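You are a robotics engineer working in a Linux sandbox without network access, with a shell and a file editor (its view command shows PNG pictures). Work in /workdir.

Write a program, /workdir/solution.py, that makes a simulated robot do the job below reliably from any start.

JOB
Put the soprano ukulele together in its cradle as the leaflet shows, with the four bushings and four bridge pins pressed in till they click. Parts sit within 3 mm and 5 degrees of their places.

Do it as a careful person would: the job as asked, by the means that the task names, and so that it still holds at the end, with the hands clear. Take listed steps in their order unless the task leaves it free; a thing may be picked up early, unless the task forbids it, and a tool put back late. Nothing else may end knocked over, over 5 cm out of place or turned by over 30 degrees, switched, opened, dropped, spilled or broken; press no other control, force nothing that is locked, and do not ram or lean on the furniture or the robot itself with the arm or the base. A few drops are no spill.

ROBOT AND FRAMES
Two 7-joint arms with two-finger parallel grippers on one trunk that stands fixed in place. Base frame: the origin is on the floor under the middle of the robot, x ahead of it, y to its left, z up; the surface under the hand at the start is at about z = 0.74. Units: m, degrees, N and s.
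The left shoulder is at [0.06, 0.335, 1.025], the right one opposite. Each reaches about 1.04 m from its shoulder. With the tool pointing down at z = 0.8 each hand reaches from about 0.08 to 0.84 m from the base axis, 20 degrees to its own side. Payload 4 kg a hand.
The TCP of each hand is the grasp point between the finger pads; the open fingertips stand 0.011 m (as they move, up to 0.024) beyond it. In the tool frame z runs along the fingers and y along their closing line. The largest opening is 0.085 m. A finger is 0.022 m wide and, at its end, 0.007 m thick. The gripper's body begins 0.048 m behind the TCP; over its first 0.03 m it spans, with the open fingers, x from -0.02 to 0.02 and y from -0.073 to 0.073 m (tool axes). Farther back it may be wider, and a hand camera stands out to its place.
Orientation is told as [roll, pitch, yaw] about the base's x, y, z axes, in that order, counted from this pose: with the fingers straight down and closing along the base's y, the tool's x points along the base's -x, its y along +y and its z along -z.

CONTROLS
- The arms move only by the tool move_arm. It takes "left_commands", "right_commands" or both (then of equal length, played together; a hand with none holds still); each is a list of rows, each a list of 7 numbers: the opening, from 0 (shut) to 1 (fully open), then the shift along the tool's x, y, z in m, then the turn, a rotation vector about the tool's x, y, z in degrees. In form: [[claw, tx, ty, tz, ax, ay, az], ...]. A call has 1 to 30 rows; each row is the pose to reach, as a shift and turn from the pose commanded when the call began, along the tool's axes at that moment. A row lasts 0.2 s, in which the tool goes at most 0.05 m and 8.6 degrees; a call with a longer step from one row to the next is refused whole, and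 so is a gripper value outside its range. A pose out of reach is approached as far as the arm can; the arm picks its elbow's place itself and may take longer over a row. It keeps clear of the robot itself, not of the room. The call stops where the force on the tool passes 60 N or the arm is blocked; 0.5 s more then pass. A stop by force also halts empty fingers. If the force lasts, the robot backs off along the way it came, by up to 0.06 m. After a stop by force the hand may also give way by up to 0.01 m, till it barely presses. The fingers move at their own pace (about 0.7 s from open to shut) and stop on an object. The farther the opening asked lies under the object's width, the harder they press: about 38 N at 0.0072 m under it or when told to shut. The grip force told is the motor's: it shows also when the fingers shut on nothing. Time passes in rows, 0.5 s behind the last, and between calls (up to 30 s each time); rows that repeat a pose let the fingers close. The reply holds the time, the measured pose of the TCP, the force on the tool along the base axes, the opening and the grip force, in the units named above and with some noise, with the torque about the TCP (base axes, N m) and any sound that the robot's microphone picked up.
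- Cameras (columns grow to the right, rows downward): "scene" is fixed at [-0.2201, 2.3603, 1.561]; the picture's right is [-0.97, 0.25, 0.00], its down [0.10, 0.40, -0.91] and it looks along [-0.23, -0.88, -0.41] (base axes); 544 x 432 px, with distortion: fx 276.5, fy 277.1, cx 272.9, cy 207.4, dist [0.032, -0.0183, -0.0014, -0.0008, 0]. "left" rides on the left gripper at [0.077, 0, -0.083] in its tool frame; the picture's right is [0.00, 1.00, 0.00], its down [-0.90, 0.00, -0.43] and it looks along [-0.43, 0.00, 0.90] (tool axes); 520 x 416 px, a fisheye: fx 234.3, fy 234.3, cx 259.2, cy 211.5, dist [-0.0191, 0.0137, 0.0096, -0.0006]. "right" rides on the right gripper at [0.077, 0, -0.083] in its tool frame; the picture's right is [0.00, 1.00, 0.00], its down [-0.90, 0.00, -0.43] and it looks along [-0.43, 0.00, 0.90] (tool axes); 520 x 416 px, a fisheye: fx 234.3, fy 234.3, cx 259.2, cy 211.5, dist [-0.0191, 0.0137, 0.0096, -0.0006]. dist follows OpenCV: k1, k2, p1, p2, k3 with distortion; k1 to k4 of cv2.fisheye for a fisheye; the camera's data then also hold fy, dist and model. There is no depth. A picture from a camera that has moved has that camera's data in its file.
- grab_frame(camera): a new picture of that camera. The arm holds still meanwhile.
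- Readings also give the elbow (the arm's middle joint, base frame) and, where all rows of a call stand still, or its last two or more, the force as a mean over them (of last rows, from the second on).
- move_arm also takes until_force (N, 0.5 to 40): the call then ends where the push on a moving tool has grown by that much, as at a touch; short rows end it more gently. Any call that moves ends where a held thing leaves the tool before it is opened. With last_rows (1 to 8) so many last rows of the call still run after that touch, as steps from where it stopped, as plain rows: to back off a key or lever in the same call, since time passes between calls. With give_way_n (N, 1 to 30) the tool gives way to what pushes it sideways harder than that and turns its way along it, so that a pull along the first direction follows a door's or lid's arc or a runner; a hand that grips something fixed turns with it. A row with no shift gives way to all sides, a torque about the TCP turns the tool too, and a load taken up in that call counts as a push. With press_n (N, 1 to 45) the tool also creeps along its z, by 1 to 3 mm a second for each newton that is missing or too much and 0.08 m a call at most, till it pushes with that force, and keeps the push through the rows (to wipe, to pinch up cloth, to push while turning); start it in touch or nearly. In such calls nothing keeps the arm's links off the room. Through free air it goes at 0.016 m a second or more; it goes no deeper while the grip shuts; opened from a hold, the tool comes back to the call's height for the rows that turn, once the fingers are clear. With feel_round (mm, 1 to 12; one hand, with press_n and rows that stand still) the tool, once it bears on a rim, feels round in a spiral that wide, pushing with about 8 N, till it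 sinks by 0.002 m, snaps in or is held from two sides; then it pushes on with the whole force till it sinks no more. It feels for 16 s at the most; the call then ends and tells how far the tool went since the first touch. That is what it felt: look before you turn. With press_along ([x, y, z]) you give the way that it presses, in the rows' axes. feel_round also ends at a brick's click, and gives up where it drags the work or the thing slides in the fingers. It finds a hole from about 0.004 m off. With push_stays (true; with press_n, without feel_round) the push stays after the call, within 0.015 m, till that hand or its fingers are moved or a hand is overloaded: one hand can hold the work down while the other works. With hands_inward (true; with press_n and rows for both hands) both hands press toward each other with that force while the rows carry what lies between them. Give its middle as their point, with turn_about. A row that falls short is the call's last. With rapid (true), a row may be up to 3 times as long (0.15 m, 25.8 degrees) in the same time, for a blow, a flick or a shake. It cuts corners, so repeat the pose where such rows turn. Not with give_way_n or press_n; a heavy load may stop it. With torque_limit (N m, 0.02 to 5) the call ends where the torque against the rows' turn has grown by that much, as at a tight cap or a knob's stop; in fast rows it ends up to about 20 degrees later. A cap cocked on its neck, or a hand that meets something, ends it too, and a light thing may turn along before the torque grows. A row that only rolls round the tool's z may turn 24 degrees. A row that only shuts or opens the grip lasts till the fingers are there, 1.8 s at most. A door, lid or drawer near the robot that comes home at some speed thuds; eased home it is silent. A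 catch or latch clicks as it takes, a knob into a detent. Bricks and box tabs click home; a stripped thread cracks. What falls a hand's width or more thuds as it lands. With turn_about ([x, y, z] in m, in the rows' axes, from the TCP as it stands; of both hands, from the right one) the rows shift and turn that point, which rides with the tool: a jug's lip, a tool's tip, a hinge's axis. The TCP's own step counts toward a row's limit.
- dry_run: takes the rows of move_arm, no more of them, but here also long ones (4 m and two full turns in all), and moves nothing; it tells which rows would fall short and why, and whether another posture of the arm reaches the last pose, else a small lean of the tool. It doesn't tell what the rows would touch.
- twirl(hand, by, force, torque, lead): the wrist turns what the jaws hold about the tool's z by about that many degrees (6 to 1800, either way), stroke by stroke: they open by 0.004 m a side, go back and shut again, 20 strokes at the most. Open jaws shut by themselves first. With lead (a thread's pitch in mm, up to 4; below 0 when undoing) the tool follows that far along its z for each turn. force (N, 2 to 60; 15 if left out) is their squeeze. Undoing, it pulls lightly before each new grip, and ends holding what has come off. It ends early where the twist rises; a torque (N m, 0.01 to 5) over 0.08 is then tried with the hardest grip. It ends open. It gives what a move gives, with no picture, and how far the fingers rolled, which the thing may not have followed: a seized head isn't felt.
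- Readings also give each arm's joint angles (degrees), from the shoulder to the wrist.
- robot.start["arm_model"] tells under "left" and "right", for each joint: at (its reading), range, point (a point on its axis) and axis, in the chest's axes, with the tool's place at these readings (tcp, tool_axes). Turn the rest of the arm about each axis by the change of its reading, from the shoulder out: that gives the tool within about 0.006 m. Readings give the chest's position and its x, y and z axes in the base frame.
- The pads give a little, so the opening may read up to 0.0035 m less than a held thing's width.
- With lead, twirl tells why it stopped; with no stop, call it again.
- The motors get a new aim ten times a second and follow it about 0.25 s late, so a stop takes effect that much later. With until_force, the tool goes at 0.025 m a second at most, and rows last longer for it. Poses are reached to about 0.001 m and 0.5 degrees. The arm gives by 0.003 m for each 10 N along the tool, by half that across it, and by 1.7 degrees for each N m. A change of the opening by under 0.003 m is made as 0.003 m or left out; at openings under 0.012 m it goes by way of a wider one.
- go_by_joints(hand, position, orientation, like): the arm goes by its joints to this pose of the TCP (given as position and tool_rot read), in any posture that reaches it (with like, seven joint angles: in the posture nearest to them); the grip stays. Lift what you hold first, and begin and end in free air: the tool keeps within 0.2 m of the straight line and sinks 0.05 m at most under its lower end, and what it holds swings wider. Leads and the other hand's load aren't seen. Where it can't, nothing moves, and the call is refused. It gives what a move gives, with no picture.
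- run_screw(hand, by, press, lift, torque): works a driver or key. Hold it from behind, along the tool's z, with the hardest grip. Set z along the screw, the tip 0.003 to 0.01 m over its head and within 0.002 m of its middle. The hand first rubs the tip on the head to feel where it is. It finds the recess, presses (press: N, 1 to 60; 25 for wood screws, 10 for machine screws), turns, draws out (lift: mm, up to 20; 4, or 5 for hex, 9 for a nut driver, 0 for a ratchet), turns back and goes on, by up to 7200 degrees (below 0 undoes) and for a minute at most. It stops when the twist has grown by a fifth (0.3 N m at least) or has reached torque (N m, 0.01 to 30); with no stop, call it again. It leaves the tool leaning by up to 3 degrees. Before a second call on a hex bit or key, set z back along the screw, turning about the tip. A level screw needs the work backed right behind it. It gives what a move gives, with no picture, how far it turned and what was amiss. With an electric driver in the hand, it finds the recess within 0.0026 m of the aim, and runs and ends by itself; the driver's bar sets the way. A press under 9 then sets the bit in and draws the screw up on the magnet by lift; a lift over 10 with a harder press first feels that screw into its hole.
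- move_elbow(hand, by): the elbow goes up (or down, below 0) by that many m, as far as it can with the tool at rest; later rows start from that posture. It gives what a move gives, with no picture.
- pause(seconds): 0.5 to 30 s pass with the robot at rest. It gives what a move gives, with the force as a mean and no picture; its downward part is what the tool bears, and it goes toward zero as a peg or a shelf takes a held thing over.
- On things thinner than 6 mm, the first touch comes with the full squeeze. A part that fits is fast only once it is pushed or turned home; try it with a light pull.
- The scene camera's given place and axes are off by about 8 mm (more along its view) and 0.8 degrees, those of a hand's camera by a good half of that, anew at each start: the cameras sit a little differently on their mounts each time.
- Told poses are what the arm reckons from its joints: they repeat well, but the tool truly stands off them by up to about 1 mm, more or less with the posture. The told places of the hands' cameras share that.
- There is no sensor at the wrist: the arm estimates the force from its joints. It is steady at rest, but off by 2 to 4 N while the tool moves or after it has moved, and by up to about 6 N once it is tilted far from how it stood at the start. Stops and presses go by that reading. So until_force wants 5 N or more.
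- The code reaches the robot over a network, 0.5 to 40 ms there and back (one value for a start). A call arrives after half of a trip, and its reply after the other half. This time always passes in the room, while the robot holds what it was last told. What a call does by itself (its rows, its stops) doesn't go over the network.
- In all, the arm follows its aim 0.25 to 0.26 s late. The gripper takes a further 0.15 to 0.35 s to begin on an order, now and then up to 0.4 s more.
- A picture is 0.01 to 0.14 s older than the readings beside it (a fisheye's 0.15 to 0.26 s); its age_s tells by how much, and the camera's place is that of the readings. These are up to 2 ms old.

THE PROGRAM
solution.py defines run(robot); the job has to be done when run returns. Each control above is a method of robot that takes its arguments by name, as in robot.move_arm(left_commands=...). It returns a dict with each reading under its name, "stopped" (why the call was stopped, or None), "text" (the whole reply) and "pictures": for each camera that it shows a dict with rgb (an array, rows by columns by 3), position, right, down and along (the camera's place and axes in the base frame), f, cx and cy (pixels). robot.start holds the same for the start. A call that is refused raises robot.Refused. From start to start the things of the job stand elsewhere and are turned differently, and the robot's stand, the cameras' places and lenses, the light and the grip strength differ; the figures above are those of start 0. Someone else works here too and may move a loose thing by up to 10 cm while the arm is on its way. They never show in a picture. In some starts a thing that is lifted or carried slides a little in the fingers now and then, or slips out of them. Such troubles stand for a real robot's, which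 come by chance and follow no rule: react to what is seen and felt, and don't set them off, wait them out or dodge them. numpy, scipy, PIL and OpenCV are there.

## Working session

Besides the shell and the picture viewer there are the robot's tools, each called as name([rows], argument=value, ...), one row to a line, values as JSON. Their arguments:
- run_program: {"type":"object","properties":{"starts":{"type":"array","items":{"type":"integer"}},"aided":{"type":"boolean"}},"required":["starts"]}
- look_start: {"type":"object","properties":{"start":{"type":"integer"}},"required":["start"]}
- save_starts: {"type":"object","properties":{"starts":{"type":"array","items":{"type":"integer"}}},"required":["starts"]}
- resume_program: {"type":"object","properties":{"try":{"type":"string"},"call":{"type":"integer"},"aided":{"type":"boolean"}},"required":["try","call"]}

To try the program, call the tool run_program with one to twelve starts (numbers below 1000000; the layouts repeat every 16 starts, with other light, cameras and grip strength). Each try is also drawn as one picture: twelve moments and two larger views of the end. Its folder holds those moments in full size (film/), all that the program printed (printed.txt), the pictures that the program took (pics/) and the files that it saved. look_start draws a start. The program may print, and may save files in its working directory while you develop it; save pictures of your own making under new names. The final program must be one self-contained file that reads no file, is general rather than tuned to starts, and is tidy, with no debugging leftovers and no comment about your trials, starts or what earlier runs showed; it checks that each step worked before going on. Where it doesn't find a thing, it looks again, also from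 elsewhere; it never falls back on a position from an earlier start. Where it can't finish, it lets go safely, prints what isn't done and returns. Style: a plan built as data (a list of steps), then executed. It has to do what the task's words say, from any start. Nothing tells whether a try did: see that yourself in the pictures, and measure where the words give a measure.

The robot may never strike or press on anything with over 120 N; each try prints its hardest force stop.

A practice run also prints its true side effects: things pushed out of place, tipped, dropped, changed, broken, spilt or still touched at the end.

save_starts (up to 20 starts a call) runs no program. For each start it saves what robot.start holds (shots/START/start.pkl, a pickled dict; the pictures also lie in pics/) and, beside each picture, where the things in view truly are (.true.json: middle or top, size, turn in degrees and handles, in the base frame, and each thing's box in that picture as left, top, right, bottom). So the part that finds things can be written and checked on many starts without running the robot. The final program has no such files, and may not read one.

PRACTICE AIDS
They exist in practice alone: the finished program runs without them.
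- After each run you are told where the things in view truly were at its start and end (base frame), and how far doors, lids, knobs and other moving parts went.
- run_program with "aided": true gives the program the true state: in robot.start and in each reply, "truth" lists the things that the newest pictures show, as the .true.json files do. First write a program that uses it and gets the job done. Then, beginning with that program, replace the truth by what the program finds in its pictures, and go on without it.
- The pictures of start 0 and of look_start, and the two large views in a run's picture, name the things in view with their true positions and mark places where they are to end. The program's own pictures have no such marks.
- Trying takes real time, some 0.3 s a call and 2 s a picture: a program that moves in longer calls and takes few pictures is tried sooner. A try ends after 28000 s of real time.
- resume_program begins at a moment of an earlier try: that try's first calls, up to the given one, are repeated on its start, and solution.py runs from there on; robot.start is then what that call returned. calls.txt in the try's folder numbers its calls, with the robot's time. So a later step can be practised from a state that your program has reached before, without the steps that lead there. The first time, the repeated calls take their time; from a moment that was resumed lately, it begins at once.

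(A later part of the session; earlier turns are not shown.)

```bash
cd /workdir && cat src/35_search.py src/40_hand.py
```

```text
# ---------------------------------------------------------------- searching in pictures

class Plot:
    """A level rectangle of the room, divided into square cells, on which pictures are laid out."""

    def __init__(self, frame, x_range, y_range, cell):
        self.frame, self.cell, self.corner = frame, cell, np.array([x_range[0], y_range[0]], float)
        x, y = np.meshgrid(np.arange(*x_range, cell), np.arange(*y_range, cell))
        self.points = apply(frame, np.dstack([x, y, 0 * x]))

    def place(self, column, row, yaw=0.0):
        return self.frame @ shift(*(self.corner + np.array([column, row]) * self.cell)) @ turn(Z, yaw)

    def stencil(self, polygons, yaw, rim):
        """Some polygons turned about their origin, and a band of a width round them."""
        size = int((max(norm(np.array(p)).max() for p in polygons) + rim) / self.cell) + 2
        inner = np.zeros((2 * size + 1,) * 2, np.uint8)
        for polygon in polygons:
            corners = np.array(polygon) @ turn(Z, yaw)[:2, :2].T / self.cell + size
            cv2.fillPoly(inner, [np.int32(corners * 16)], 1, shift=4)
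        distance = cv2.distanceTransform(1 - inner, cv2.DIST_L2, 3) * self.cell
        return np.float32(inner), np.float32((distance > 0) & (distance <= rim))

    def best(self, scores, yaws, count, apart):
        """The best places in a stack of score maps, one map for each yaw: (score, pose)."""
        top, found = np.max(scores, 0), []
        for _ in range(count):
            row, column = np.unravel_index(top.argmax(), top.shape)
            yaw = yaws[np.argmax([s[row, column] for s in scores])]
            found.append((float(top[row, column]), self.place(column, row, yaw)))
            cv2.circle(top, (int(column), int(row)), int(apart / self.cell), -9, -1)
        return found


def mean_under(stencil, values, seen):
    """The mean of the seen values under a stencil, wherever it is put; unseen parts count for little."""
    total, area = (cv2.filter2D(np.float32(a), -1, stencil, borderType=cv2.BORDER_CONSTANT)
                   for a in (values * seen, seen))
    return total / np.maximum(area, 0.6 * stencil.sum())


def spot_body(view, height, near=None):
    """The likeliest place of the pale top with its dark sound hole: (score, pose)."""
    if near is None:
        plot, yaws = Plot(shift(z=height), (200, 1000), (-550, 550), 3.0), np.arange(-180, 180, 6)
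    else:
        plot, yaws = Plot(near, (-130, 130), (-120, 200), 1.0), np.arange(-6, 7, 1.5)
    colours, seen = view.colours(plot.points)
    light = np.log(colours[..., 0] + colours[..., 1] + 8)
    light -= np.median(light[seen])
    hole, ring = plot.stencil([disc(19)], 0, 32)
    darkness = mean_under(ring, light, seen) - mean_under(hole, light, seen)
    scores = []
    for yaw in yaws:
        top, round_it = plot.stencil([both_sides(BODY_OUTLINE)], yaw, 15)
        paleness = mean_under(top, light, seen) - mean_under(round_it, light, seen)
        scores.append(np.minimum(paleness + 0.3 * darkness, 2 * darkness))
    return plot.best(scores, yaws, 1, 50)[0]


Patch = namedtuple("Patch", "score pose view lying")


def spot(view, kind, lying, relief, floor, reach, count):
    """Scores and poses of patches that have a part's colour and outline, near a point of a floor."""
    corners = apply(lying, kind.shape.corners)
    breadth, length = np.sort(np.ptp(corners[:, :2], axis=0))
    cell = float(np.clip(length / 60, 1.2, 4))
    plot = Plot(pose(floor + 0.7 * corners[:, 2].max() * Z), (-reach, reach), (-reach, reach), cell)
    colours, seen = view.colours(plot.points)
    seen &= relief.on_bench(plot.points)
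    tint = cv2.GaussianBlur(np.float32(np.log(colours + 6) @ kind.tint), (0, 0), 0.7)
    tint[~seen] = 9
    window = np.ones((int((breadth + 12) / cell) | 1,) * 2, np.uint8)
    contrast = np.minimum((tint - cv2.morphologyEx(tint, cv2.MORPH_OPEN, window)) / 0.4, 1) * seen
    outlines = [hull(apply(lying, solid.corners)) for solid in kind.shape.solids if solid not in NECK_KEYS]
    yaws = np.arange(0, 360, np.degrees(6 * cell / length))
    if kind.period == 180 or length < breadth + 1:
        yaws = yaws[yaws < (kind.period or 1)]
    scores = []
    for yaw in yaws:
        inner, rim = plot.stencil(outlines, yaw, 3 + cell)
        scores.append(cv2.filter2D(contrast, -1, inner / inner.sum() - rim / rim.sum(), borderType=cv2.BORDER_CONSTANT))
    return [found for found in plot.best(scores, yaws, count, 0.4 * length + 4) if found[0] > 0.2]


def shows(patch, part):
    """Whether a patch lies on the picture of a part."""
    outline = hull(patch.view.pixels(apply(part.pose, part.kind.shape.corners)))
    return cv2.pointPolygonTest(np.float32(outline), patch.view.pixels(patch.pose[:3, 3]).tolist(), True) > -3


def settlings(patch, kind, relief):
    """The poses in which a part would rest on something and be seen as a patch."""
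    eye, top = patch.view.camera[:3, 3], 0.7 * apply(patch.lying, kind.shape.corners)[:, 2].max()
    sight = patch.pose[:3, 3] - eye
    flips = (0, 180) if kind.period == 360 or kind is PINS else (0,)
    found = []
    for floor in np.unique(relief.under(Plot(pose(patch.pose[:3, 3]), (-90, 90), (-90, 90), 2.5).points).round()):
        place = pose(eye + sight * (floor + top - eye[2]) / sight[2] - top * Z, patch.pose[:3, :3])
        borne = abs(relief.under(apply(place @ patch.lying, kind.shape.corners)) - floor) < 1.5
        if borne.mean() > 0.25:
            found += [place @ turn(Z, flip) @ patch.lying for flip in flips]
    return found


def witnesses(views, point, relief):
    """The pictures that have a point in sight, the nearest first."""
    able = [v for v in views if v.sees(apply(inv(v.camera), point)) and relief.in_sight(v.camera[:3, 3], point)]
    return sorted(able, key=lambda view: norm(view.camera[:3, 3] - point))


def confirm(views, kind, guess):
    return fit(views, kind.shape, guess, [3, 3, 1.5, 0.3, 0.3, 5], (7, 5, 3, 2, 2))


def in_holders(views, kind, relief):
    """The parts of a kind, not known yet, that some pictures show in the workboard's holders."""
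    found = []
    for holder in kind.holders:
        guess = relief.board @ shift(*holder)
        able = witnesses(views, apply(guess, kind.shape.middle * (1, 1, 0)), relief)
        if able and all(norm(part.pose[:3, 3] - guess[:3, 3]) > 8 for part in relief.parts):
            seen = confirm(able[:2], kind, guess)
            if seen.score > kind.least:
                found.append(Part(kind, seen.pose))
    return found


def lookalikes(kind, relief, decoys):
    """Solids round all that is known and could be taken for a part of a kind."""
    solids = [apply(relief.board, lathed([(34, 0)]))]
    for part in relief.parts + [decoy for decoy in decoys if decoy.kind is kind]:
        if part.kind.tint == kind.tint:
            solids += part.kind.shape.solids_at(part.pose)
        elif kind.tint != REDDISH:
            solids += [apply(part.pose, corners) for corners in part.kind.glints]
    return solids


def lying_about(views, kind, wanted, relief, decoys=(), floor=None, reach=260):
    """Up to so many parts of a kind that some pictures show and that are not known yet, the surest first."""
    patches = []
    for view in views:
        centre = np.r_[view.camera[:2, 3], relief.board[2, 3] + BOARD] if floor is None else floor
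        masked = view.behind(lookalikes(kind, relief, decoys))
        for tip in kind.lyings:
            patches += [Patch(score, place, view, kind.lying(tip))
                        for score, place in spot(masked, kind, kind.lying(tip), relief, centre, reach, wanted + 5)]
    patches.sort(key=lambda patch: -patch.score)
    found = []
    while patches and (len(found) < wanted or patches[0].score > found[wanted - 1][0]):
        first = patches[0]
        alike = [p for p in patches if p.view is first.view and norm(p.pose[:3, 3] - first.pose[:3, 3]) < 8]
        others = [view for view in views if view is not first.view]
        fits = [confirm([first.view] + witnesses(others, apply(guess, kind.shape.middle), relief)[:1], kind, guess)
                for patch in alike for guess in settlings(patch, kind, relief)]
        patches = [p for p in patches if not any(p is q for q in alike)]
        best = max(fits, key=lambda f: f.score, default=None)
        part = best and Part(kind, best.pose)
        if part and best.score > kind.least and not any(part.overlaps(other) for other in relief.parts):
            patches = [p for p in patches if not shows(p, part)]
            found = sorted(found + [(first.score * best.score, part)], key=lambda item: -item[0])
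    return [part for _, part in found[:wanted]]


# ---------------------------------------------------------------- arms and hands

class Trouble(Exception):
    """A step did not work out."""


class Lost(Trouble):
    """A part is not where it was thought to be."""


def hand_underside(opening):
    """Points, in the tool's frame, on those faces of the hand that look toward its fingertips."""
    tip, half = fingertip(opening), opening / 2
    faces = [(-12, 12, half, half + 8.5, tip), (-10, 10, half, half + 15, tip - 5), (-15, 15, 0, half + 24, tip - 36),
             (-20, 20, 0, half + 37, tip - 44), (-21, 21, 0, 74, -48), (0, 102, 0, 26, -58), (-62, 0, 0, 40, -78)]
    return np.array([(x, side * y, z) for x0, x1, y0, y1, z in faces for side in (-1, 1)
                     for x in np.linspace(x0, x1, 9) for y in np.linspace(y0, y1, 7)])


class Arm:
    """The joints of one arm, for choosing postures that are far from their limits."""

    EASY = np.array([-10, 55, -35, 70, 30, 65, 0])
    SCALE = np.array([120, 120, 50, 200, 80, 200, 500])
    LOW = np.array([-110, 0, -110, 24, -120, 22, -155])
    HIGH = np.array([90, 95, 60, 130, 120, 102, 155])

    def __init__(self, model, chest):
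        self.at, self.range = np.array(model["at"]), np.array(model["range"])
        self.points = np.array(model["point"]) * 1000 + chest
        self.axes = unit(np.array(model["axis"]))
        self.tool = pose(np.array(model["tcp"]) * 1000 + chest,
                         Rotation.from_matrix(np.array(model["tool_axes"]).T).as_matrix())
        self.shoulder = self.points[1]
        self.wrist = apply(inv(self.tool), self.points[5])
        self.hand_sense = np.sign(self.axes[6] @ self.tool[:3, 2])

    def forward(self, joints):
        T = np.eye(4)
        for point, axis, angle in zip(self.points, self.axes, joints - self.at):
            step = turn(axis, angle)
            step[:3, 3] = point - step[:3, :3] @ point
            T = T @ step
        return T @ self.tool

    def stretch(self, tool):
        """How far the wrist is from the shoulder."""
        return norm(apply(tool, self.wrist) - self.shoulder)

    def posture(self, tool, seeds=None):
        """The easiest joint angles for a pose of the tool, and how awkward they are."""
        def strain(joints):
            miss = as_six(inv(tool) @ self.forward(joints))
            beyond = np.maximum(self.LOW - joints, 0) + np.maximum(joints - self.HIGH, 0)
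            return np.r_[miss[:3], 3 * miss[3:], (joints - self.EASY) / self.SCALE, beyond / 8]

        if seeds is None:
            seeds = [np.r_[self.EASY[:6], roll] for roll in (-120, 0, 120)]
        low, high = self.range[:, 0] + 3, self.range[:, 1] - 3
        best = min((optimize.least_squares(strain, np.clip(seed, low + 1, high - 1), bounds=(low, high),
                                           ftol=1e-3, max_nfev=40) for seed in seeds), key=lambda r: r.cost)
        return best.x, 2 * best.cost


class Hand:
    """One arm with its gripper and camera."""

    def __init__(self, robot, side):
        self.robot, self.side = robot, side
        start = robot.start
        self.arm = Arm(start["arm_model"][side], np.array(start["chest position"]) * 1000)
        self.offset = np.zeros(3)       # from the arm's readings to the places told for its camera
        self.balance = np.ones(3)
        self.clicks = 0
        self.load = self.held = None    # the part that it holds, and that part's pose in the tool's frame
        self.least_gap = 0.0            # a narrower gap means that it has lost the part
        self.read(start)
        self.aim, self.opening = self.tool, min(self.gap, 85)
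        self.first_view = View(start["pictures"][side], self)
        self.told_mount = inv(self.tool) @ self.first_view.told
        self.mount = self.told_mount

    def read(self, reply):
        rotation = Rotation.from_euler("xyz", reply[f"{self.side}_tool_rot"], degrees=True).as_matrix()
        self.tool = pose(np.array(reply[f"{self.side}_position"]) * 1000 + self.offset, rotation) @ DOWN
        self.gap = reply[f"{self.side}_finger_gap"] * 1000
        self.force = np.array(reply[f"{self.side}_ft_force"])
        self.joints = np.array(reply[f"{self.side}_joint angles"])
        self.reply = reply
        self.clicks += bool(re.search(r"heard:.*(snap|click)", reply.get("text", "")))
        return reply

    def look(self):
        view = View(self.robot.grab_frame(camera=self.side)["pictures"][self.side], self)
        self.tool = view.tool
        return view

    def learn_told_mount(self, readings, views):
        """Finds how the places told for the camera follow from the arm's readings."""
        terms = np.vstack([np.c_[T[:3, :3], np.eye(3)] for T in readings] + [0.05 * np.eye(6)[3:]])
        gaps = np.concatenate([view.told[:3, 3] - T[:3, 3] for T, view in zip(readings, views)] + [np.zeros(3)])
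        answer = np.linalg.lstsq(terms, gaps, rcond=None)[0]
        turns = Rotation.from_matrix([(inv(T) @ view.told)[:3, :3] for T, view in zip(readings, views)])
        self.told_mount = self.mount = pose(answer[:3], turns.mean().as_matrix())
        self.offset, self.aim = self.offset + answer[3:], pose(answer[3:]) @ self.aim
        self.tool = views[-1].tool

    def play(self, path, gain=0.4, **options):
        """Runs rows through some poses, and keeps track of the pose that the arm now aims at."""
        rows = [[self.opening / 85, *(as_six(inv(self.aim) @ T) * [0.001, 0.001, 0.001, 1, 1, 1]).tolist()]
                for T in path]
        reply = self.read(self.robot.move_arm(**{f"{self.side}_commands": rows}, **options))
        self.aim = path[-1]
        if reply["stopped"] or "press_n" in options:
            self.aim = self.tool
        elif norm(self.force) < 6:
            off = as_six(inv(self.aim) @ self.tool)
            self.aim = self.aim @ nudge(off * (1.0 if norm(off[:3]) > 0.9 or norm(off[3:]) > 1 else gain))
        if self.load and (self.gap < self.least_gap or "left the tool" in str(reply["stopped"])):
            self.load = None
            raise Lost("it slipped out of the fingers")
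        return reply

    def follow(self, path, **options):
        """Goes through some poses, until it is stopped or falls short."""
        for first in range(0, len(path), 30):
            rows = path[first:first + 30]
            reply = self.play(rows, **options)
            distance, angle = gap_between(self.tool, rows[-1])
            if reply["stopped"] or distance > 12 or angle > 1.5:
                break

    def way_to(self, target, pace=35.0, swing=7.0):
        """Poses along the straight way to a pose, so many millimetres and degrees apart.

        It rolls the way round that the last joint allows.
        """
        way = inv(self.aim) @ target
        roll = roll_of(way)
        tilt = as_six(way @ turn(Z, -roll))
        if abs(roll) > 90 or abs(roll) > 10 and abs(self.joints[6] + self.arm.hand_sense * roll) > 110:
            wanted = self.arm.hand_sense * (self.arm.posture(target)[0][6] - self.joints[6])
            roll += 360.0 * round((wanted - roll) / 360)
        count = int(np.ceil(max(norm(tilt[:3]) / pace, np.hypot(norm(tilt[3:]), roll) / swing, 1e-3)))
        return [self.aim @ nudge(tilt * k / count) @ turn(Z, roll * k / count) for k in range(1, count + 1)]

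    def move(self, target, opening=None, pace=35.0, settle=1, **options):
        """Goes straight to a pose, and stays there for some rows to settle."""
        if opening is not None:
            self.opening = opening
        self.follow(self.way_to(target, pace) + [target] * settle, **options)

    def travel(self, target, height, opening=None):
        """Goes up to a height, over to a pose and down to it."""
        if self.tool[2, 3] < height - 3:
            self.move(self.in_reach(at_height(self.aim, height), 719), settle=0)
        over = self.in_reach(at_height(target, max(height, target[2, 3])), 719)
        if max(gap_between(self.aim, over)) > 3:
            self.move(over, opening, settle=0)
        if gap_between(self.tool, over)[1] > 3 and not self.reply["stopped"]:
            note("JUMP", self.joints, gap_between(self.tool, over))
            self.rise(70)
            self.jump(self.in_reach(shift(z=70) @ over))
        self.move(target, opening, pace=20, settle=3)
        if gap_between(self.tool, target)[0] > 5 or gap_between(self.tool, target)[1] > 3:
            raise Trouble(f"the {self.side} hand did not get where it was sent")

    def jump(self, target, joints=None):
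        """Goes by its joints to a pose, in an easy posture."""
        if joints is None:
            joints = self.arm.posture(target)[0]
        angles = Rotation.from_matrix((target @ DOWN)[:3, :3]).as_euler("xyz", degrees=True)
        self.read(self.robot.go_by_joints(hand=self.side, orientation=angles.tolist(), like=joints.tolist(),
                                          position=((target[:3, 3] - self.offset) / 1000).tolist()))
        self.aim = self.tool

    def fingers(self, opening):
        self.opening, self.load = min(opening, 85), None
        self.play([self.aim] * 2)

    def lower(self, target, force=7.0, pace=1.5):
        """Goes to a pose until it meets some force, and tells how far above the pose it stands."""
        self.move(target, pace=pace, until_force=force)
        return self.tool[2, 3] - target[2, 3]

    def feel(self, reach, force=9.0):
        """Feels round for the hole under what it holds, and pushes that in."""
        self.play([self.aim] * 2, press_n=force, feel_round=reach, press_along=(-self.aim[2, :3]).tolist())

    def rise(self, distance, pace=20.0, **options):
        self.move(self.in_reach(shift(z=distance) @ self.tool, 719), pace=pace, **options)

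    def rest(self, seconds=0.5):
        return self.read(self.robot.pause(seconds=seconds))

    def in_reach(self, tool, stretch=700):
        """The pose, drawn level toward the shoulder as far as needed."""
        while self.arm.stretch(tool) > stretch:
            tool = pose(5 * unit((self.arm.shoulder - apply(tool, self.arm.wrist)) * (1, 1, 0))) @ tool
        return tool

    def leaning(self, tool, pivot, stretch=716, pitching=6):
        """The pose, leaned about a point of the tool as far as needed to reach it, mostly by pitching."""
        def leaned(angles):
            return tool @ pose(pivot) @ nudge(np.r_[0, 0, 0, angles, 0]) @ inv(pose(pivot))

        angles = np.zeros(2)
        while self.arm.stretch(leaned(angles)) > stretch and norm(angles) < 40:
            slope = np.array([self.arm.stretch(leaned(angles + d)) - self.arm.stretch(leaned(angles))
                              for d in 0.1 * np.eye(2)])
            angles -= 0.25 * unit(slope * (1, pitching))
        return leaned(angles)
```

```bash
cd /workdir && cat src/50_bench.py src/90_run.py; cat dev/go.sh dev/build.sh dev/harness.py
```

```text
# ---------------------------------------------------------------- the bench and the cameras

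CLEAR = 55.0                    # an empty hand passes over everything with its TCP this high
SPRUCE = np.array([163, 134, 84])


def above(frame, x, y, z, yaw=0.0):
    """The tool pointing down at a point of a frame; at yaw 0 its camera is on the -x side."""
    return frame @ shift(x, y, z) @ turn(Z, yaw) @ DOWN


class Bench:
    """The two hands and what they know of the work."""

    def __init__(self, robot):
        self.hands = {side: Hand(robot, side) for side in ("left", "right")}
        self.board = None               # the frame of the body as it was found in its cradle
        self.parts, self.views = [], []
        self.doubts = []                # parts that did not show where they were thought to be

    def height(self, z):
        return self.board[2, 3] + z

    def relief(self, without=None):
        return Relief(self.board, [part for part in self.parts if part is not without])

    @property
    def decoys(self):
        """What has been taken for a part more than once, and was none."""
        return [a for a, b in combinations(self.doubts, 2) if a.overlaps(b)]

    def loose(self, kind):
        return [part for part in self.parts if part.kind is kind and not part.fitted]

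    def missing(self, kind):
        return kind.count - sum(part.kind is kind for part in self.parts)

    def park(self, hand):
        side = 1 if hand.side == "left" else -1
        spot = shift(400, side * 480, self.height(200)) @ turn(Z, side * 45) @ DOWN
        if gap_between(hand.tool, spot)[0] > 20:
            hand.travel(spot, self.height(120))

    def take_hand(self, side):
        """One hand, with the other out of its way."""
        for other in self.hands.values():
            if other.side != side:
                self.park(other)
        return self.hands[side]

    def find_body(self):
        top = 740 - TABLE
        score, body = max((spot_body(hand.first_view, top) for hand in self.hands.values()), key=lambda f: f[0])
        for hand in self.hands.values():
            if score < 0.6:
                hand.move(shift(550, 150 * np.sign(hand.tool[1, 3]), 1080) @ DOWN)
                score, body = spot_body(hand.look(), top)
        if score < 0.6:
            raise Trouble("the body is not in sight")
        self.board = body

    def tune_camera(self, side):
        """Learns how a camera sits on its hand and how it renders colours, from views of the body."""
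        hand = self.take_hand(side)
        sign = 1 if side == "left" else -1
        readings, views = [], []
        for x, y, z, yaw, lean in ((50, 0, 90, 0, 0), (0, 50, 70, 90, 0), (0, 20, 110, 90, 20), (-40, 0, 70, 180, 0)):
            spot = above(self.board, x, sign * (y + 40), z, sign * yaw) @ turn(Y, lean)
            hand.travel(hand.in_reach(spot), self.height(CLEAR), 85)
            readings.append(hand.tool)
            views.append(hand.look())
        hand.learn_told_mount(readings, views)

        colours, seen = views[0].colours(Plot(self.board, (-45, 45), (40, 100), 3).points)
        hand.balance = hand.balance * SPRUCE / np.median(colours[seen], 0)
        fingers = [(view, finger_shape(view.gap), lambda x: inv(hand.mount @ nudge(x)) @ DOWN) for view in views]
        x, _ = refine(fingers, [4, 4, 2, 0, 0, 0], (16, 12, 8, 5, 3))
        hand.mount = hand.mount @ nudge(x)

        body = spot_body(views[0], self.height(0), self.board)[1]
        marks = [(view, BODY, lambda x, tool=view.tool: inv(tool @ hand.mount @ nudge(x)) @ body @ nudge(x[6:]))
                 for view in views]
        x, counts = refine(marks + fingers, [5, 5, 5, 0.6, 0.6, 0.6, 5, 5, 3, 0, 0, 3], (10, 8, 6, 4, 3, 2, 2))
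        seen, fitting = np.sum(counts, 0)
        if fitting < 0.6 * seen:
            raise Trouble(f"the {side} camera's views of the body do not agree")
        hand.mount, self.board = hand.mount @ nudge(x), body @ nudge(x[6:])

    def look_from(self, hand, spots):
        """Pictures with the tool over some points of the workboard, each given with a yaw."""
        views = []
        for x, y, z, yaw in spots:
            hand.travel(hand.in_reach(above(self.board, x, y, z, yaw)), self.height(max(z, CLEAR)), 85)
            views.append(hand.look())
        return views

    def survey(self, side, aside=0):
        """Takes pictures of one hand's half of the bench."""
        near, far = (110, 330) if side == "left" else (-140, -400)
        spots = [(50, near, 180), (50, far, 180), (-40, far, 0), (-40, near, 0)]
        self.views += self.look_from(self.take_hand(side), [(x - aside, y + aside, 110, yaw) for x, y, yaw in spots])

    def take_stock(self, kinds=KINDS):
        """Finds the parts that are not known yet in the pictures of the latest surveys."""
        for kind in kinds:
            self.parts += in_holders(self.views, kind, self.relief())[:self.missing(kind)]
        for kind in kinds:
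            if self.missing(kind):
                self.parts += lying_about(self.views, kind, self.missing(kind), self.relief(), self.decoys)
        self.views = []

    def search_near(self, kind, point):
        """Looks for a part round a point, from close by and from two sides."""
        x, y, _ = apply(inv(self.board), point)
        views = self.look_from(self.take_hand(kind.side), [(min(x, 120) - 40, y - 25, 70, 180), (x + 40, y + 25, 70, 0)])
        self.parts += in_holders(views, kind, self.relief())[:self.missing(kind)]
        if self.missing(kind):
            floor = apply(self.board, (x, y, BOARD))
            self.parts += lying_about(views, kind, self.missing(kind), self.relief(), self.decoys, floor, 220)

    def locate(self, kind):
        """Makes sure that a loose part of a kind is known, looking all over the bench if need be."""
        for aside in (0, 60, -50):
            for side in sorted(self.hands, key=lambda side: side != kind.side):
                if not self.loose(kind):
                    self.survey(side, aside)
                    self.take_stock([kind])
            if self.loose(kind):
                return
            self.doubts = []
        raise Trouble(f"no {kind.name} is in sight")


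# ---------------------------------------------------------------- the plan

def make_plan():
    """The steps in the leaflet's order, each as (what it achieves, action, arguments)."""
    joints = [
        Joint("the neck", NECKS, BODIES, BODY, shift(0, -73.2, 0), entry=39, guided=12, push_at=-12),
        Joint("the fretboard", FRETBOARDS, NECKS, NECK, shift(0, -171.6, 5), entry=5.6, guided=2.5, push_at=112),
        Joint("the nut", NUTS, NECKS, HEAD, shift(0, -175.05, 7.4), entry=8.6, guided=2),
        *[Joint(f"bushing {n}", BUSHINGS, NECKS, HEAD, shift(x, y, 3.5), entry=15, guided=8, release=1.8, clicks=True)
          for n, (x, y) in enumerate(POSTS, 1)],
        Joint("the bridge", BRIDGES, BODIES, BODY, shift(0, 107, 8), entry=6, guided=2.5),
        Joint("the saddle", SADDLES, BRIDGES, BRIDGE, shift(0, -6.95, 4.5), entry=5.5, guided=2.5),
        *[Joint(f"pin {n}", PINS, BRIDGES, BRIDGE, shift(x, 5, 4.9) @ turn(Z, 33), entry=16.3, guided=10, release=5.5,
                clicks=True) for n, x in enumerate(STRINGS[::-1], 1)],
    ]
    return [
        ("find the body", Work.find_body),
        ("tune the left camera", Work.tune_camera, "left"),
        ("look over the left half of the bench", Work.survey, "left"),
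        ("tune the right camera", Work.tune_camera, "right"),
        ("look over the right half of the bench", Work.survey, "right"),
        ("find the parts", Work.take_stock),
        ("make way for the neck", Work.make_way, joints[0]),
        *[(f"fit {joint.name}", Work.assemble, joint) for joint in joints],
        ("check the bridge, the saddle and the pins", Work.check, [joints[8], joints[7], *joints[9:]]),
        ("check the nut and the bushings", Work.check, [*joints[3:7], joints[2]]),
        ("check the neck and the fretboard", Work.check, [joints[1], joints[0]]),
        ("take the hands away", Work.stand_clear),
    ]
#!/bin/bash
# usage: go.sh [run first [last [DEV]]]
cd /workdir
if [ -z "$1" ]; then printf 'def run(robot):\n    dev_run(robot)\n' > dev/r.py
else printf 'def run(robot):\n    DEV.update(%s)\n    dev_run(robot, "%s", %d, %d)\n' "${4:-dict()}" "$(basename runs/$1*)" $2 ${3:-99} > dev/r.py
python3 -c "import pickle,glob;print(glob.glob('runs/$1*')[0][5:], 'call', pickle.load(open(glob.glob('runs/$1*/state_%02d.pkl'%$2)[0],'rb'))['call'])"; fi
dev/build.sh 90 dev/harness.py dev/r.py
#!/bin/bash
# usage: build.sh upto extra...
cd /workdir; up=$1; shift
files=$(ls src/[0-9]*.py | awk -v u=$up '{n=substr($0,5,2); if (n<=u) print}')
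cat $files "$@" > solution.py; python3 -m py_compile solution.py && wc -l solution.py


# ---- dev harness
import pickle as _pk, time as _tm, traceback as _tb, sys as _sys, io as _io
np.set_printoptions(precision=2, suppress=True, linewidth=200)
LOG = []; DEV = {}; _NOTES = open('notes.txt', 'w'); _R = {}; _TRACE = open('trace.txt', 'w')
def _fmt(a):
    if isinstance(a, (float, np.floating)): return '%.2f' % a
    return str(a)
def note(*a):
    a = list(a)
    for i, x in enumerate(a):
        if isinstance(x, Fit):
            G = a[i + 1]; axes = a[i + 2] if len(a) > i + 2 else G
            a = a[:i] + [as_six(inv(axes) @ x.pose @ inv(G) @ axes), x.scores, '#%d' % (len(LOG) - 1)]
            LOG[-1].setdefault('fits', []).append((a[0], a[1], x.pose, G)); break
    r = _R.get('r')
    _NOTES.write('%4d %6.1f ' % (r.n if r else 0, r.t if r else 0) + ' '.join(map(_fmt, a)) + '\n'); _NOTES.flush()
_print = print
def print(*a):
    _print(*a); note('PRINT', *a)
def _logged_look(self):
    g = self.robot.grab_frame(camera=self.side)
    view = View(g['pictures'][self.side], self)
    self.tool = view.tool
    view.entry = dict(side=self.side, pic=g['pictures'][self.side], gap=self.gap, truth=g.get('truth'), mount=self.mount, told_mount=self.told_mount, balance=self.balance, t=self.reply.get('t'), n=len(LOG))
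    LOG.append(view.entry)
    return view
Hand.look = _logged_look
def dump(**more):
    _pk.dump((LOG, more), open('log.pkl', 'wb'))
def truth(reply, name):
    return [(t['centre'], t['yaw'], t['tilt']) for t in reply.get('truth') or [] if name in t['name']]
class _Counting:
    """wraps the robot: counts calls, notes sounds and stops"""
    def __init__(s, robot): s._r = robot; s.n = 0; s.t = 0; s.start = robot.start; s.Refused = robot.Refused; _R['r'] = s
    def __getattr__(s, k):
        f = getattr(s._r, k)
        def g(*a, **kw):
            r = f(*a, **kw); s.n += 1; s.t = r.get('t', s.t)
            ex = [l[:230] for l in r['text'].split('\n') if not l.startswith(('left_', 'right_', 'chest', 't:')) and 'joints allow' not in l and 'changed by as much' not in l and k != 'grab_frame']
            if ex: note('   >', *ex)
            side = 'left' if 'left_commands' in kw or kw.get('hand') == 'left' else 'right'
            if k != 'grab_frame':
                rows = kw.get(side + '_commands', [[0]])
                _TRACE.write('%4d %6.1f %s %s rows %d open %.1f %s | pos %s rot %s gap %.1f grip %.0f F %s\n' % (s.n, s.t, k[:5], side[0], len(rows), rows[-1][0] * 85,
                    {a: b for a, b in kw.items() if a in ('until_force', 'press_n')} or '', np.array(r[side + '_position']) * 1000, np.array(r[side + '_tool_rot']),
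                    r[side + '_finger_gap'] * 1000, r[side + '_grip_force'], np.array(r[side + '_ft_force']))); _TRACE.flush()
            return r
        return g
def _kinds(): return {k.name: k for k in KINDS + [BODIES]}
def save_state(b, plan, name):
    P = lambda p: (p.kind.name, p.pose, p.fitted)
    d = dict(board=b.board, body=b.body.pose if b.body else None, parts=[P(p) for p in b.parts], call=_R['r'].n,
             joints={s[0]: b.parts.index(s[2].part) for s in plan if s[1] is Work.assemble and s[2].part in b.parts},
             hands={k: {a: v for a, v in h.__dict__.items() if a not in ('robot', 'reply', 'first_view', 'arm', 'load')} | {'arm': h.arm.__dict__} for k, h in b.hands.items()})
    _pk.dump(d, open('state_%s.pkl' % name, 'wb'))
def load_state(robot, plan, path):
    d = _pk.load(open(path, 'rb')); b = Work.__new__(Work); K = _kinds()
    b.board = d['board']; b.body = None if d['body'] is None else Part(BODIES, d['body'], True); b.doubts = []; b.views = []; b.done = []
    b.parts = [Part(K[n], T, f) for n, T, f in d['parts']]; b.hands = {}; robot.n = d['call']
    for s in plan:
        if s[0] in d['joints']: s[2].part = b.parts[d['joints'][s[0]]]; b.done += [s[2]] * s[2].part.fitted
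    r = robot.pause(seconds=0.5)
    for k, hd in d['hands'].items():
        h = Hand.__new__(Hand); h.__dict__.update(hd); h.arm = Arm.__new__(Arm); h.arm.__dict__.update(hd['arm']); h.robot = robot; h.load = h.held = None; h.read(r); b.hands[k] = h
    return b
def rel(A, B): return as_six(inv(A) @ B)
def dev_run(robot, resume=None, first=0, last=99):
    """resume: run folder whose state before step `first` is loaded"""
    robot = _Counting(robot); plan = make_plan(); t0 = _tm.time()
    work = load_state(robot, plan, '/workdir/runs/%s/state_%02d.pkl' % (resume, first)) if resume else Work(robot)
    try:
        for n, (what, action, *arguments) in enumerate(plan):
            if first <= n <= last:
                if n >= 6: save_state(work, plan, '%02d' % n)
                note('==== step', n, what, 'real %.0f' % (_tm.time() - t0))
                action(work, *arguments)
                if action is Work.take_stock: note([(p.kind.name, rel(work.board, p.pose)[:3].round().tolist()) for p in work.parts])
        save_state(work, plan, '%02d' % (min(last, len(plan) - 1) + 1))
    except Exception:
        note(_tb.format_exc()); _print('step', n, _tb.format_exc()[-120:])
    finally:
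        dump(body=work.board)
    return work, plan
```

```bash
cd /workdir && cat src/60_work.py
```

```text
# ---------------------------------------------------------------- taking and fitting parts

@dataclass(eq=False)
class Joint:
    """A place that a part goes to."""
    name: str
    kind: Kind
    base: Kind
    landmarks: Shape        # what shows of the base when the part's turn comes
    seat: np.ndarray        # the part's pose in the base's frame
    entry: float            # how high over its seat the part meets its guides
    guided: float           # under this height its guides have surely taken it
    release: float = -2.0   # how far down the fingers take it
    push_at: float = 0.0    # the y on the part at which it is pressed home
    clicks: bool = False    # whether it has to be pressed in till it clicks
    part: Part = None


# part: its pose, spun to suit the grip; proper: whether it can be fitted with that grip
Grip = namedtuple("Grip", "tool opening part proper")


def upright_grip(kind, place):
    x, y, z, yaw = kind.grip
    return above(place @ turn(X, -kind.tip), x, y, z + fingertip(kind.width), yaw)


def reachable_grip(hand, kind, place):
    """The tool's pose for taking a part, leaned as far as needed, with the pads no deeper for that."""
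    tip, upright = fingertip(kind.width), upright_grip(kind, place)
    tool = hand.leaning(upright, Z * tip)
    deepest = 11 * abs((inv(upright) @ tool)[2, 0])
    return pose(-deepest * upright[:3, 2]) @ tool


def proper_grips(hand, part):
    """The grips with which a part can be fitted, the handiest first."""
    kind = part.kind
    spins = [0] if kind.tip else range(0, 360, kind.period or 30)
    level = part.pose @ turn(Z, -heading(part.pose[:, 0])) if kind is BUSHINGS else part.pose
    places = sorted((level @ turn(Z, spin) for spin in spins), key=lambda T: -T[0, 0])
    return [Grip(reachable_grip(hand, kind, place), kind.width + play, place, True)
            for place in places for play in (12, 6)]


def rough_grips(part):
    """Grips that only serve to get a pin away from something, the firmest first."""
    frame, grips = part.pose @ turn(X, -PINS.tip), []
    for yaw in sorted(range(0, 360, 10), key=lambda yaw: abs(np.sin(np.radians(2 * yaw))).round(3)):
        point = PIN_LENGTH * np.cos(np.radians(yaw))
        low, high = min(-3.6, point - 1), max(3.6, point + 1)
        grips += [Grip(above(frame @ turn(Z, yaw), x, (low + high) / 2, PINS.grip[2] + fingertip(7)), high - low + 6,
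                       part.pose, False) for x in (0, -5, 5, -8, 8)]
    return grips


def squared(kind, held):
    """A part's pose in the tool's frame once the pads have centred it and squared it up."""
    tip = shift(z=fingertip(kind.width))
    upright = upright_grip(kind, np.eye(4)) @ tip
    return tip @ inv(upright @ nudge(as_six(inv(upright) @ inv(held) @ tip) * (1, 0, 1, 0, 1, 0)))


def misfit(part, seat):
    """How far a part is from a pose: across and up in millimetres, and in degrees."""
    off = inv(seat) @ part.pose
    way = apply(off, part.kind.shape.middle) - part.kind.shape.middle
    period = part.kind.period
    spin = (roll_of(off) + period / 2) % period - period / 2 if period else 0
    return norm(way[:2]), way[2], np.hypot(angle_between(off[:3, 2], Z), spin)


class Work(Bench):
    """The assembly, one part at a time."""

    def __init__(self, robot):
        super().__init__(robot)
        self.body = None
        self.done = []                  # the joints that have their parts

    def base_of(self, joint):
        if self.body is None:
            self.body = Part(BODIES, self.board, fitted=True)
        return next(part for part in [self.body] + self.parts if part.kind is joint.base)

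    def seat_of(self, joint):
        return self.base_of(joint).pose @ joint.seat

    def choose_grip(self, hand, part):
        """The handiest grip for which there is room; if it can be helped, one that keeps the part in sight."""
        relief = self.relief(without=part)
        grips = [grip for grip in proper_grips(hand, part) + (rough_grips(part) if part.kind is PINS else [])
                 if relief.leaves_room(grip.tool, grip.opening)]
        if not grips:
            raise Trouble(f"there is no room for the fingers beside the {part.kind.name}")
        return min(grips, key=lambda grip: (not grip.proper, not relief.in_sight((grip.tool @ hand.mount)[:3, 3],
                                                                                 part.middle)))

    def awkwardness(self, hand, part):
        try:
            return 0 if self.choose_grip(hand, part).proper else 1
        except Trouble:
            return 2

    def examine(self, hand, part):
        """Looks at a loose part from straight above and, for its height, from just short of taking it."""
        kind, views = part.kind, []
        for back, up in [(60, 35)] if kind is PINS else [(60, 35), (0, 16)]:
            grip = self.choose_grip(hand, part)
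            spot = hand.in_reach(shift(z=up) @ grip.tool @ shift(x=-back), 719)
            while not self.relief().leaves_room(shift(z=-6) @ spot, grip.opening):
                spot = hand.in_reach(shift(z=4) @ spot, 719)
            if back:
                hand.travel(spot, self.height(CLEAR), grip.opening)
            else:
                self.go(hand, spot, grip.opening)
            views += witnesses([hand.look()], part.middle, self.relief(without=part))
            if views:
                seen = fit(views, kind.shape, part.pose, [3, 3, 1.5 if len(views) > 1 else 0.5, 0.3, 0.3, 5])
                note("examine", kind.name, seen, part.pose)
                if seen.scores[0] < 0.8 * kind.least or seen.scores[-1] < 0.5 * kind.least:
                    self.doubts.append(part)
                    raise Lost("it is not where it was seen")
                part.pose = seen.pose

    def feel_floor(self, hand, grip):
        """Lowers the open fingers onto what a pin lies on; returns the grip for that height."""
        if hand.lower(shift(z=-2) @ grip.tool, 6, pace=3) > 4:
            return grip
        hand.lower(shift(z=-2.5) @ hand.tool, 6, pace=1)
        rise = hand.tool[2, 3] - fingertip(hand.gap) + 4.3 - grip.part[2, 3]
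        note("floor", rise, hand.force)
        hand.move(shift(z=rise) @ grip.tool)
        return grip._replace(tool=shift(z=rise) @ grip.tool, part=shift(z=rise) @ grip.part)

    def take(self, hand, part, grip):
        """Grips a part and lifts it off."""
        kind = part.kind
        self.go(hand, hand.in_reach(shift(z=14) @ grip.tool, 719), grip.opening)
        if kind is PINS:
            grip = self.feel_floor(hand, grip)
        else:
            hand.lower(grip.tool, 8, pace=4)
        if hand.tool[2, 3] > grip.tool[2, 3] + 2:
            raise Lost("something is in the way of the fingers")
        hand.fingers(0)
        note("grip", hand.gap, hand.tool[2, 3] - grip.tool[2, 3])
        if hand.gap < 0.5 * kind.width:
            raise Lost("the fingers closed on nothing")
        part.pose, held = grip.part, inv(hand.tool) @ grip.part
        hand.load, hand.held, hand.least_gap = part, squared(kind, held) if grip.proper else held, 0.45 * kind.width
        hand.rise(12, pace=4, until_force=12)
        if hand.reply["stopped"]:
            hand.move(grip.tool)
            hand.fingers(grip.opening)
            raise Lost("it does not come away")

    def glide(self, hand, target):
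        """Goes to over a pose of the tool, keeping low over all that is on the way."""
        relief, points = self.relief(without=hand.load), hand_underside(max(hand.gap, hand.opening))
        if hand.load:
            points = np.vstack([points, apply(hand.held, hand.load.kind.shape.bulk)])
        path = [hand.aim] + hand.way_to(target, pace=25)
        needs = [max(T[2, 3], T[2, 3] + 10 - min(relief.gap(apply(V, points)) for V in np.linspace(T, U, 4)))
                 for T, U in zip(path, path[1:] + path[-1:])]
        rows = np.arange(len(path))
        heights = (needs - 25 * np.maximum(abs(rows - rows[:, None] + 0.5) - 1.5, 0)).max(1)
        path = [hand.in_reach(at_height(T, height), 719) for T, height in zip(path, heights)]
        hand.follow(hand.way_to(path[0]) + path[1:])

    def go(self, hand, target, opening=0):
        """Takes a hand and its load to a pose of the tool; a long part is turned only once it is there."""
        hand.opening = opening
        if hand.load and hand.load.kind.long and gap_between(hand.tool, target)[1] > 30:
            self.glide(hand, pose(target[:3, 3], hand.tool[:3, :3]))
        if norm((target - hand.aim)[:2, 3]) > 3 or gap_between(hand.aim, target)[1] > 3:
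            self.glide(hand, target)
        hand.travel(target, hand.aim[2, 3])

    def lay_aside(self, hand, keep_clear=()):
        """Lays the held part on the nearest free stretch of the workboard or the table."""
        part, here = hand.load, hand.tool
        relief = Relief(self.board, [p for p in self.parts if p is not part] + list(keep_clear))
        corners = apply(here @ hand.held, part.kind.shape.corners) - here[:3, 3]
        patch = Plot(np.eye(4), *zip(corners.min(0)[:2] - 30, corners.max(0)[:2] + 30), 3).points
        spots = Plot(self.board, (-230, 130), (-420, 400), 10).points.reshape(-1, 3)
        for spot in spots[np.argsort(norm(spots - here[:3, 3]))]:
            floor = relief.under(patch + spot)
            target = at_height(pose(spot, here[:3, :3]), floor.max() - corners[:, 2].min())
            if np.ptp(floor) < 1 and floor.max() < self.height(BOARD + 1) and relief.leaves_room(shift(z=2) @ target, 85):
                break
        self.go(hand, shift(z=10) @ target)
        hand.lower(shift(z=-3) @ target, 6, pace=2)
        part.pose = hand.tool @ hand.held
        hand.fingers(hand.gap + 10)
        hand.rise(25)

    def look_at_hold(self, hand, taken):
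        """Takes a picture and finds in it how the part sits in the fingers; returns the rest of the picture."""
        view, kind = hand.look(), hand.load.kind
        pivot = hand.tool @ (pose(taken[:3, 3]) if kind is PINS else shift(z=fingertip(kind.width)))
        spread = {PINS: [1.5, 0.3, 0.15, 0, 10, 2]}.get(kind) or (
            [1, 0.3, 0.4, 0.5, 2, 1] if kind.period == 360 else [1, 0, 0.3, 0, 0.5, 0])
        seen = fit([view], kind.in_hand or kind.shape, hand.tool @ taken, spread, (5, 4, 3, 2, 2), pivot)
        note("hold", kind.name, seen, hand.tool @ taken, pivot)
        hand.held = inv(hand.tool) @ seen.pose if seen.score > 0.6 * kind.least else taken
        return view.behind(kind.shape.solids_at(hand.tool @ hand.held))

    def bare(self, part, views):
        """Some pictures, less the parts that have been fitted on top of one."""
        later = [other for other in self.parts if other.fitted and other.pose[2, 3] > part.pose[2, 3] + 2]
        return [view.behind([s for other in later for s in other.kind.shape.solids_at(other.pose)]) for view in views]

    def measure_base(self, joint, views):
        """Finds anew where a joint's base lies; what has been fitted moves with it."""
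        base = self.base_of(joint)
        seen = fit(self.bare(base, views), joint.landmarks, base.pose, [1.5, 1.5, 0.7, 0.1, 0.1, 0.5])
        note("base", joint.base.name, seen, base.pose, self.seat_of(joint))
        if seen.score < 0.3:
            raise Trouble(f"the {joint.base.name} is not where it was")
        base.pose = seen.pose
        for done in self.done:
            if done.base is joint.base is not BODIES:
                done.part.pose = self.seat_of(done)

    def tool_at(self, hand, joint, height):
        """The tool's pose when the held part is at a height over its seat."""
        return self.seat_of(joint) @ shift(z=height) @ inv(hand.held)

    def line_up(self, hand, joint, taken, views):
        """Holds a part just over its place, and measures both until the pictures ask for no more change."""
        for _ in range(3):
            hover = self.tool_at(hand, joint, joint.entry + (9 if joint.kind is PINS else 6))
            hand.move(hover, pace=4, settle=3, until_force=8)
            entry = self.tool_at(hand, joint, joint.entry)
            self.measure_base(joint, views + [self.look_at_hold(hand, taken)])
            if max(gap_between(entry, self.tool_at(hand, joint, joint.entry))) < 2.5:
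                return

    def insert(self, hand, joint):
        """Brings the held part over its place, lines it up by sight, lowers it in and lets it go."""
        kind, taken, views = joint.kind, hand.held, []
        if kind is PINS:
            lookouts = [self.tool_at(hand, joint, joint.entry + 10) @ shift(0, y, -70) for y in (30, -30)]
        else:
            lookouts = [self.tool_at(hand, joint, joint.entry + 22) @ (shift(y=45) if kind.long else shift(x=-60))]
        self.go(hand, self.upright(lookouts[0]) if kind is PINS else lookouts[0])
        for lookout in lookouts:
            if max(gap_between(hand.aim, lookout)) > 3:
                hand.move(lookout, settle=3)
            views.append(self.look_at_hold(hand, taken))
        hand.move(self.tool_at(hand, joint, joint.entry + 16))
        for further in (0, 0, 1.3, -1.3) if kind is PINS else (0, 0, 0):
            self.line_up(hand, joint, taken, views)
            seated = self.tool_at(hand, joint, 0) @ shift(z=further)
            hand.move(shift(z=joint.entry + 2) @ seated, pace=4, settle=2)
            high = hand.lower(shift(z=joint.release) @ seated, 6) + joint.release
            note("lowered", high, hand.force, as_six(inv(seated) @ hand.tool))
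            if high > joint.guided and kind is not PINS:
                hand.feel(2.5)
                high = hand.tool[2, 3] - seated[2, 3]
                note("felt", high, hand.force, as_six(inv(seated) @ hand.tool))
            if high < joint.guided:
                joint.part, hand.load.pose = hand.load, hand.tool @ hand.held
                hand.fingers(kind.width + 7)
                hand.rise(22)
                return
            hand.rise(4)
        raise Trouble("it does not go in")

    def upright(self, tool):
        """A pose that is pitched over, pitched back till the tool points down, a little higher."""
        return shift(z=25) @ pose(tool[:3, 3]) @ turn(Z, heading(tool[:3, 1]) - 90) @ DOWN

    def over_seat(self, joint, z):
        """The tool pointing down at a height over the spot at which a part is pressed."""
        frame = self.base_of(joint).pose @ pose(joint.seat[:3, 3])
        return above(frame, 0, joint.push_at, z, joint.kind.grip[3])

    def touch(self, hand, joint):
        """Sets the fingertips on a part, astride a tuner's post; returns their pose were it home."""
        opening = 7 if joint.kind is BUSHINGS else 0
        home = self.over_seat(joint, (3.7 if joint.kind is PINS else 0) + fingertip(opening))
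        hand.travel(shift(z=20) @ home, hand.tool[2, 3], opening)
        hand.lower(shift(z=-3) @ home, 6, pace=2)
        note("touch", hand.tool[2, 3] - home[2, 3], hand.force)
        return home

    def press(self, hand, home, forces):
        """Presses on what the fingertips touch, ever harder until it clicks; tells whether it did."""
        clicks = hand.clicks
        for force in forces:
            high = hand.lower(shift(z=-20) @ home, force, pace=1) - 20
            note("pushed", high, hand.force, hand.clicks - clicks)
            hand.move(shift(z=max(high, 0) + 3) @ home)
            if hand.clicks > clicks:
                break
        hand.rise(18)
        return hand.clicks > clicks

    def look_at_place(self, hand, joint):
        """Two pictures of a part's place, from which its base is measured anew."""
        views = []
        for back in (0, 60):
            spot = self.over_seat(joint, 45) @ shift(x=-back)
            hand.travel(spot, spot[2, 3], 70)
            views.append(hand.look())
        self.measure_base(joint, [view.behind(joint.kind.shape.solids_at(joint.part.pose)) for view in views])
        return views

    def inspect(self, joint, views):
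        """Finds a part at its place in some pictures; returns its misfit."""
        kind, seat = joint.kind, self.seat_of(joint)
        spread = [1.5, 1.5, 3, 0, 0, 0] if joint.clicks else [1.5, 1.5, 3, 2, 2, 2]
        seen = fit(self.bare(joint.part, views), PIN_HEAD if kind is PINS else kind.shape, seat, spread)
        note("inspect", kind.name, seen, seat)
        if seen.score < 0.6 * kind.least:
            raise Lost("it does not show in its place")
        joint.part.pose = seen.pose
        return misfit(joint.part, seat)

    def settle_in(self, hand, joint):
        """Checks a part that was let go in its place, and presses it down if it stands proud."""
        for force in (14, 25, None):
            across, up, angle = self.inspect(joint, self.look_at_place(hand, joint))
            note("misfit", across, up, angle)
            if across < 2 and abs(up) < 1.5 and angle < 3:
                return
            if force is None or across > 3.5 or angle > 15:
                raise Trouble("it does not sit in its place")
            self.press(hand, self.touch(hand, joint), [force])

    def click_in(self, hand, joint):
        """Presses a part that was let go in its place until it clicks."""
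        if joint.kind is PINS:
            hand.move(self.upright(hand.tool))
        self.look_at_place(hand, joint)
        home = self.touch(hand, joint)
        if hand.tool[2, 3] < home[2, 3] + joint.release - 3.3:
            raise Lost("it is not in its place")
        if not self.press(hand, home, (25, 34, 40)):
            raise Trouble("it does not click")

    def fetch(self, hand, part):
        """Takes a part so that it can be fitted, moving it to a free place first if need be."""
        for _ in range(3):
            self.examine(hand, part)
            grip = self.choose_grip(hand, part)
            self.take(hand, part, grip)
            if grip.proper:
                return
            self.lay_aside(hand)
        raise Trouble("it cannot be got at")

    def let_go(self, hand):
        """Leaves a hand empty, pointing down and clear of the work."""
        if not hand.load:
            hand.fingers(hand.gap + 6)
        hand.rise(25)
        if hand.tool[2, 2] > -0.7:
            hand.move(self.upright(hand.tool))
        if hand.load:
            self.lay_aside(hand)

    def recover(self, hand, part, trouble):
        """Empties the hand after a mishap with a part, and looks for the part if it is gone."""
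        print(f"The {part.kind.name}: {trouble}.")
        note("TROUBLE", as_six(inv(self.board) @ hand.tool))
        point = hand.tool[:3, 3]
        try:
            self.let_go(hand)
        except Lost as slip:
            return self.recover(hand, part, slip)
        if isinstance(trouble, Lost):
            self.parts.remove(part)
            self.search_near(part.kind, point)

    def assemble(self, joint):
        """Fits a part, starting anew whenever something goes wrong."""
        for _ in range(8):
            self.locate(joint.kind)
            hand = self.take_hand(joint.kind.side)
            part = min(self.loose(joint.kind), key=lambda part: (part is not joint.part, self.awkwardness(hand, part)))
            try:
                self.fetch(hand, part)
                self.insert(hand, joint)
                (self.click_in if joint.clicks else self.settle_in)(hand, joint)
            except Trouble as trouble:
                self.recover(hand, part, trouble)
            else:
                part.pose, part.fitted = self.seat_of(joint), True
                self.done.append(joint)
                return
        raise Trouble("it went wrong every time")

    def make_way(self, joint):
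        """Moves the pins that could not be got at once the part of a joint is in its place."""
        fitted = Part(joint.kind, self.seat_of(joint))
        for _ in range(6):
            pins = [pin for pin in self.loose(PINS) if (abs(apply(inv(fitted.pose), pin.middle)[:2] + (0, 145)) < (60, 155)).all()]
            if not pins:
                return
            hand = self.take_hand(PINS.side)
            try:
                self.examine(hand, pins[0])
                self.take(hand, pins[0], self.choose_grip(hand, pins[0]))
                self.lay_aside(hand, [fitted])
            except Trouble as trouble:
                self.recover(hand, pins[0], trouble)

    def check(self, joints):
        """Looks whether some parts that lie close together still sit in their places."""
        hand = self.take_hand(joints[0].kind.side)
        hand.rise(30)
        views = self.look_at_place(hand, joints[0])
        for joint in joints:
            across, up, angle = self.inspect(joint, views)
            note("misfit", across, up, angle)
            if np.hypot(across, up) > 3 or angle > 5:
                print(f"{joint.name} has left its place")

    def stand_clear(self):
        for hand in self.hands.values():
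            self.let_go(hand)
            self.park(hand)
```

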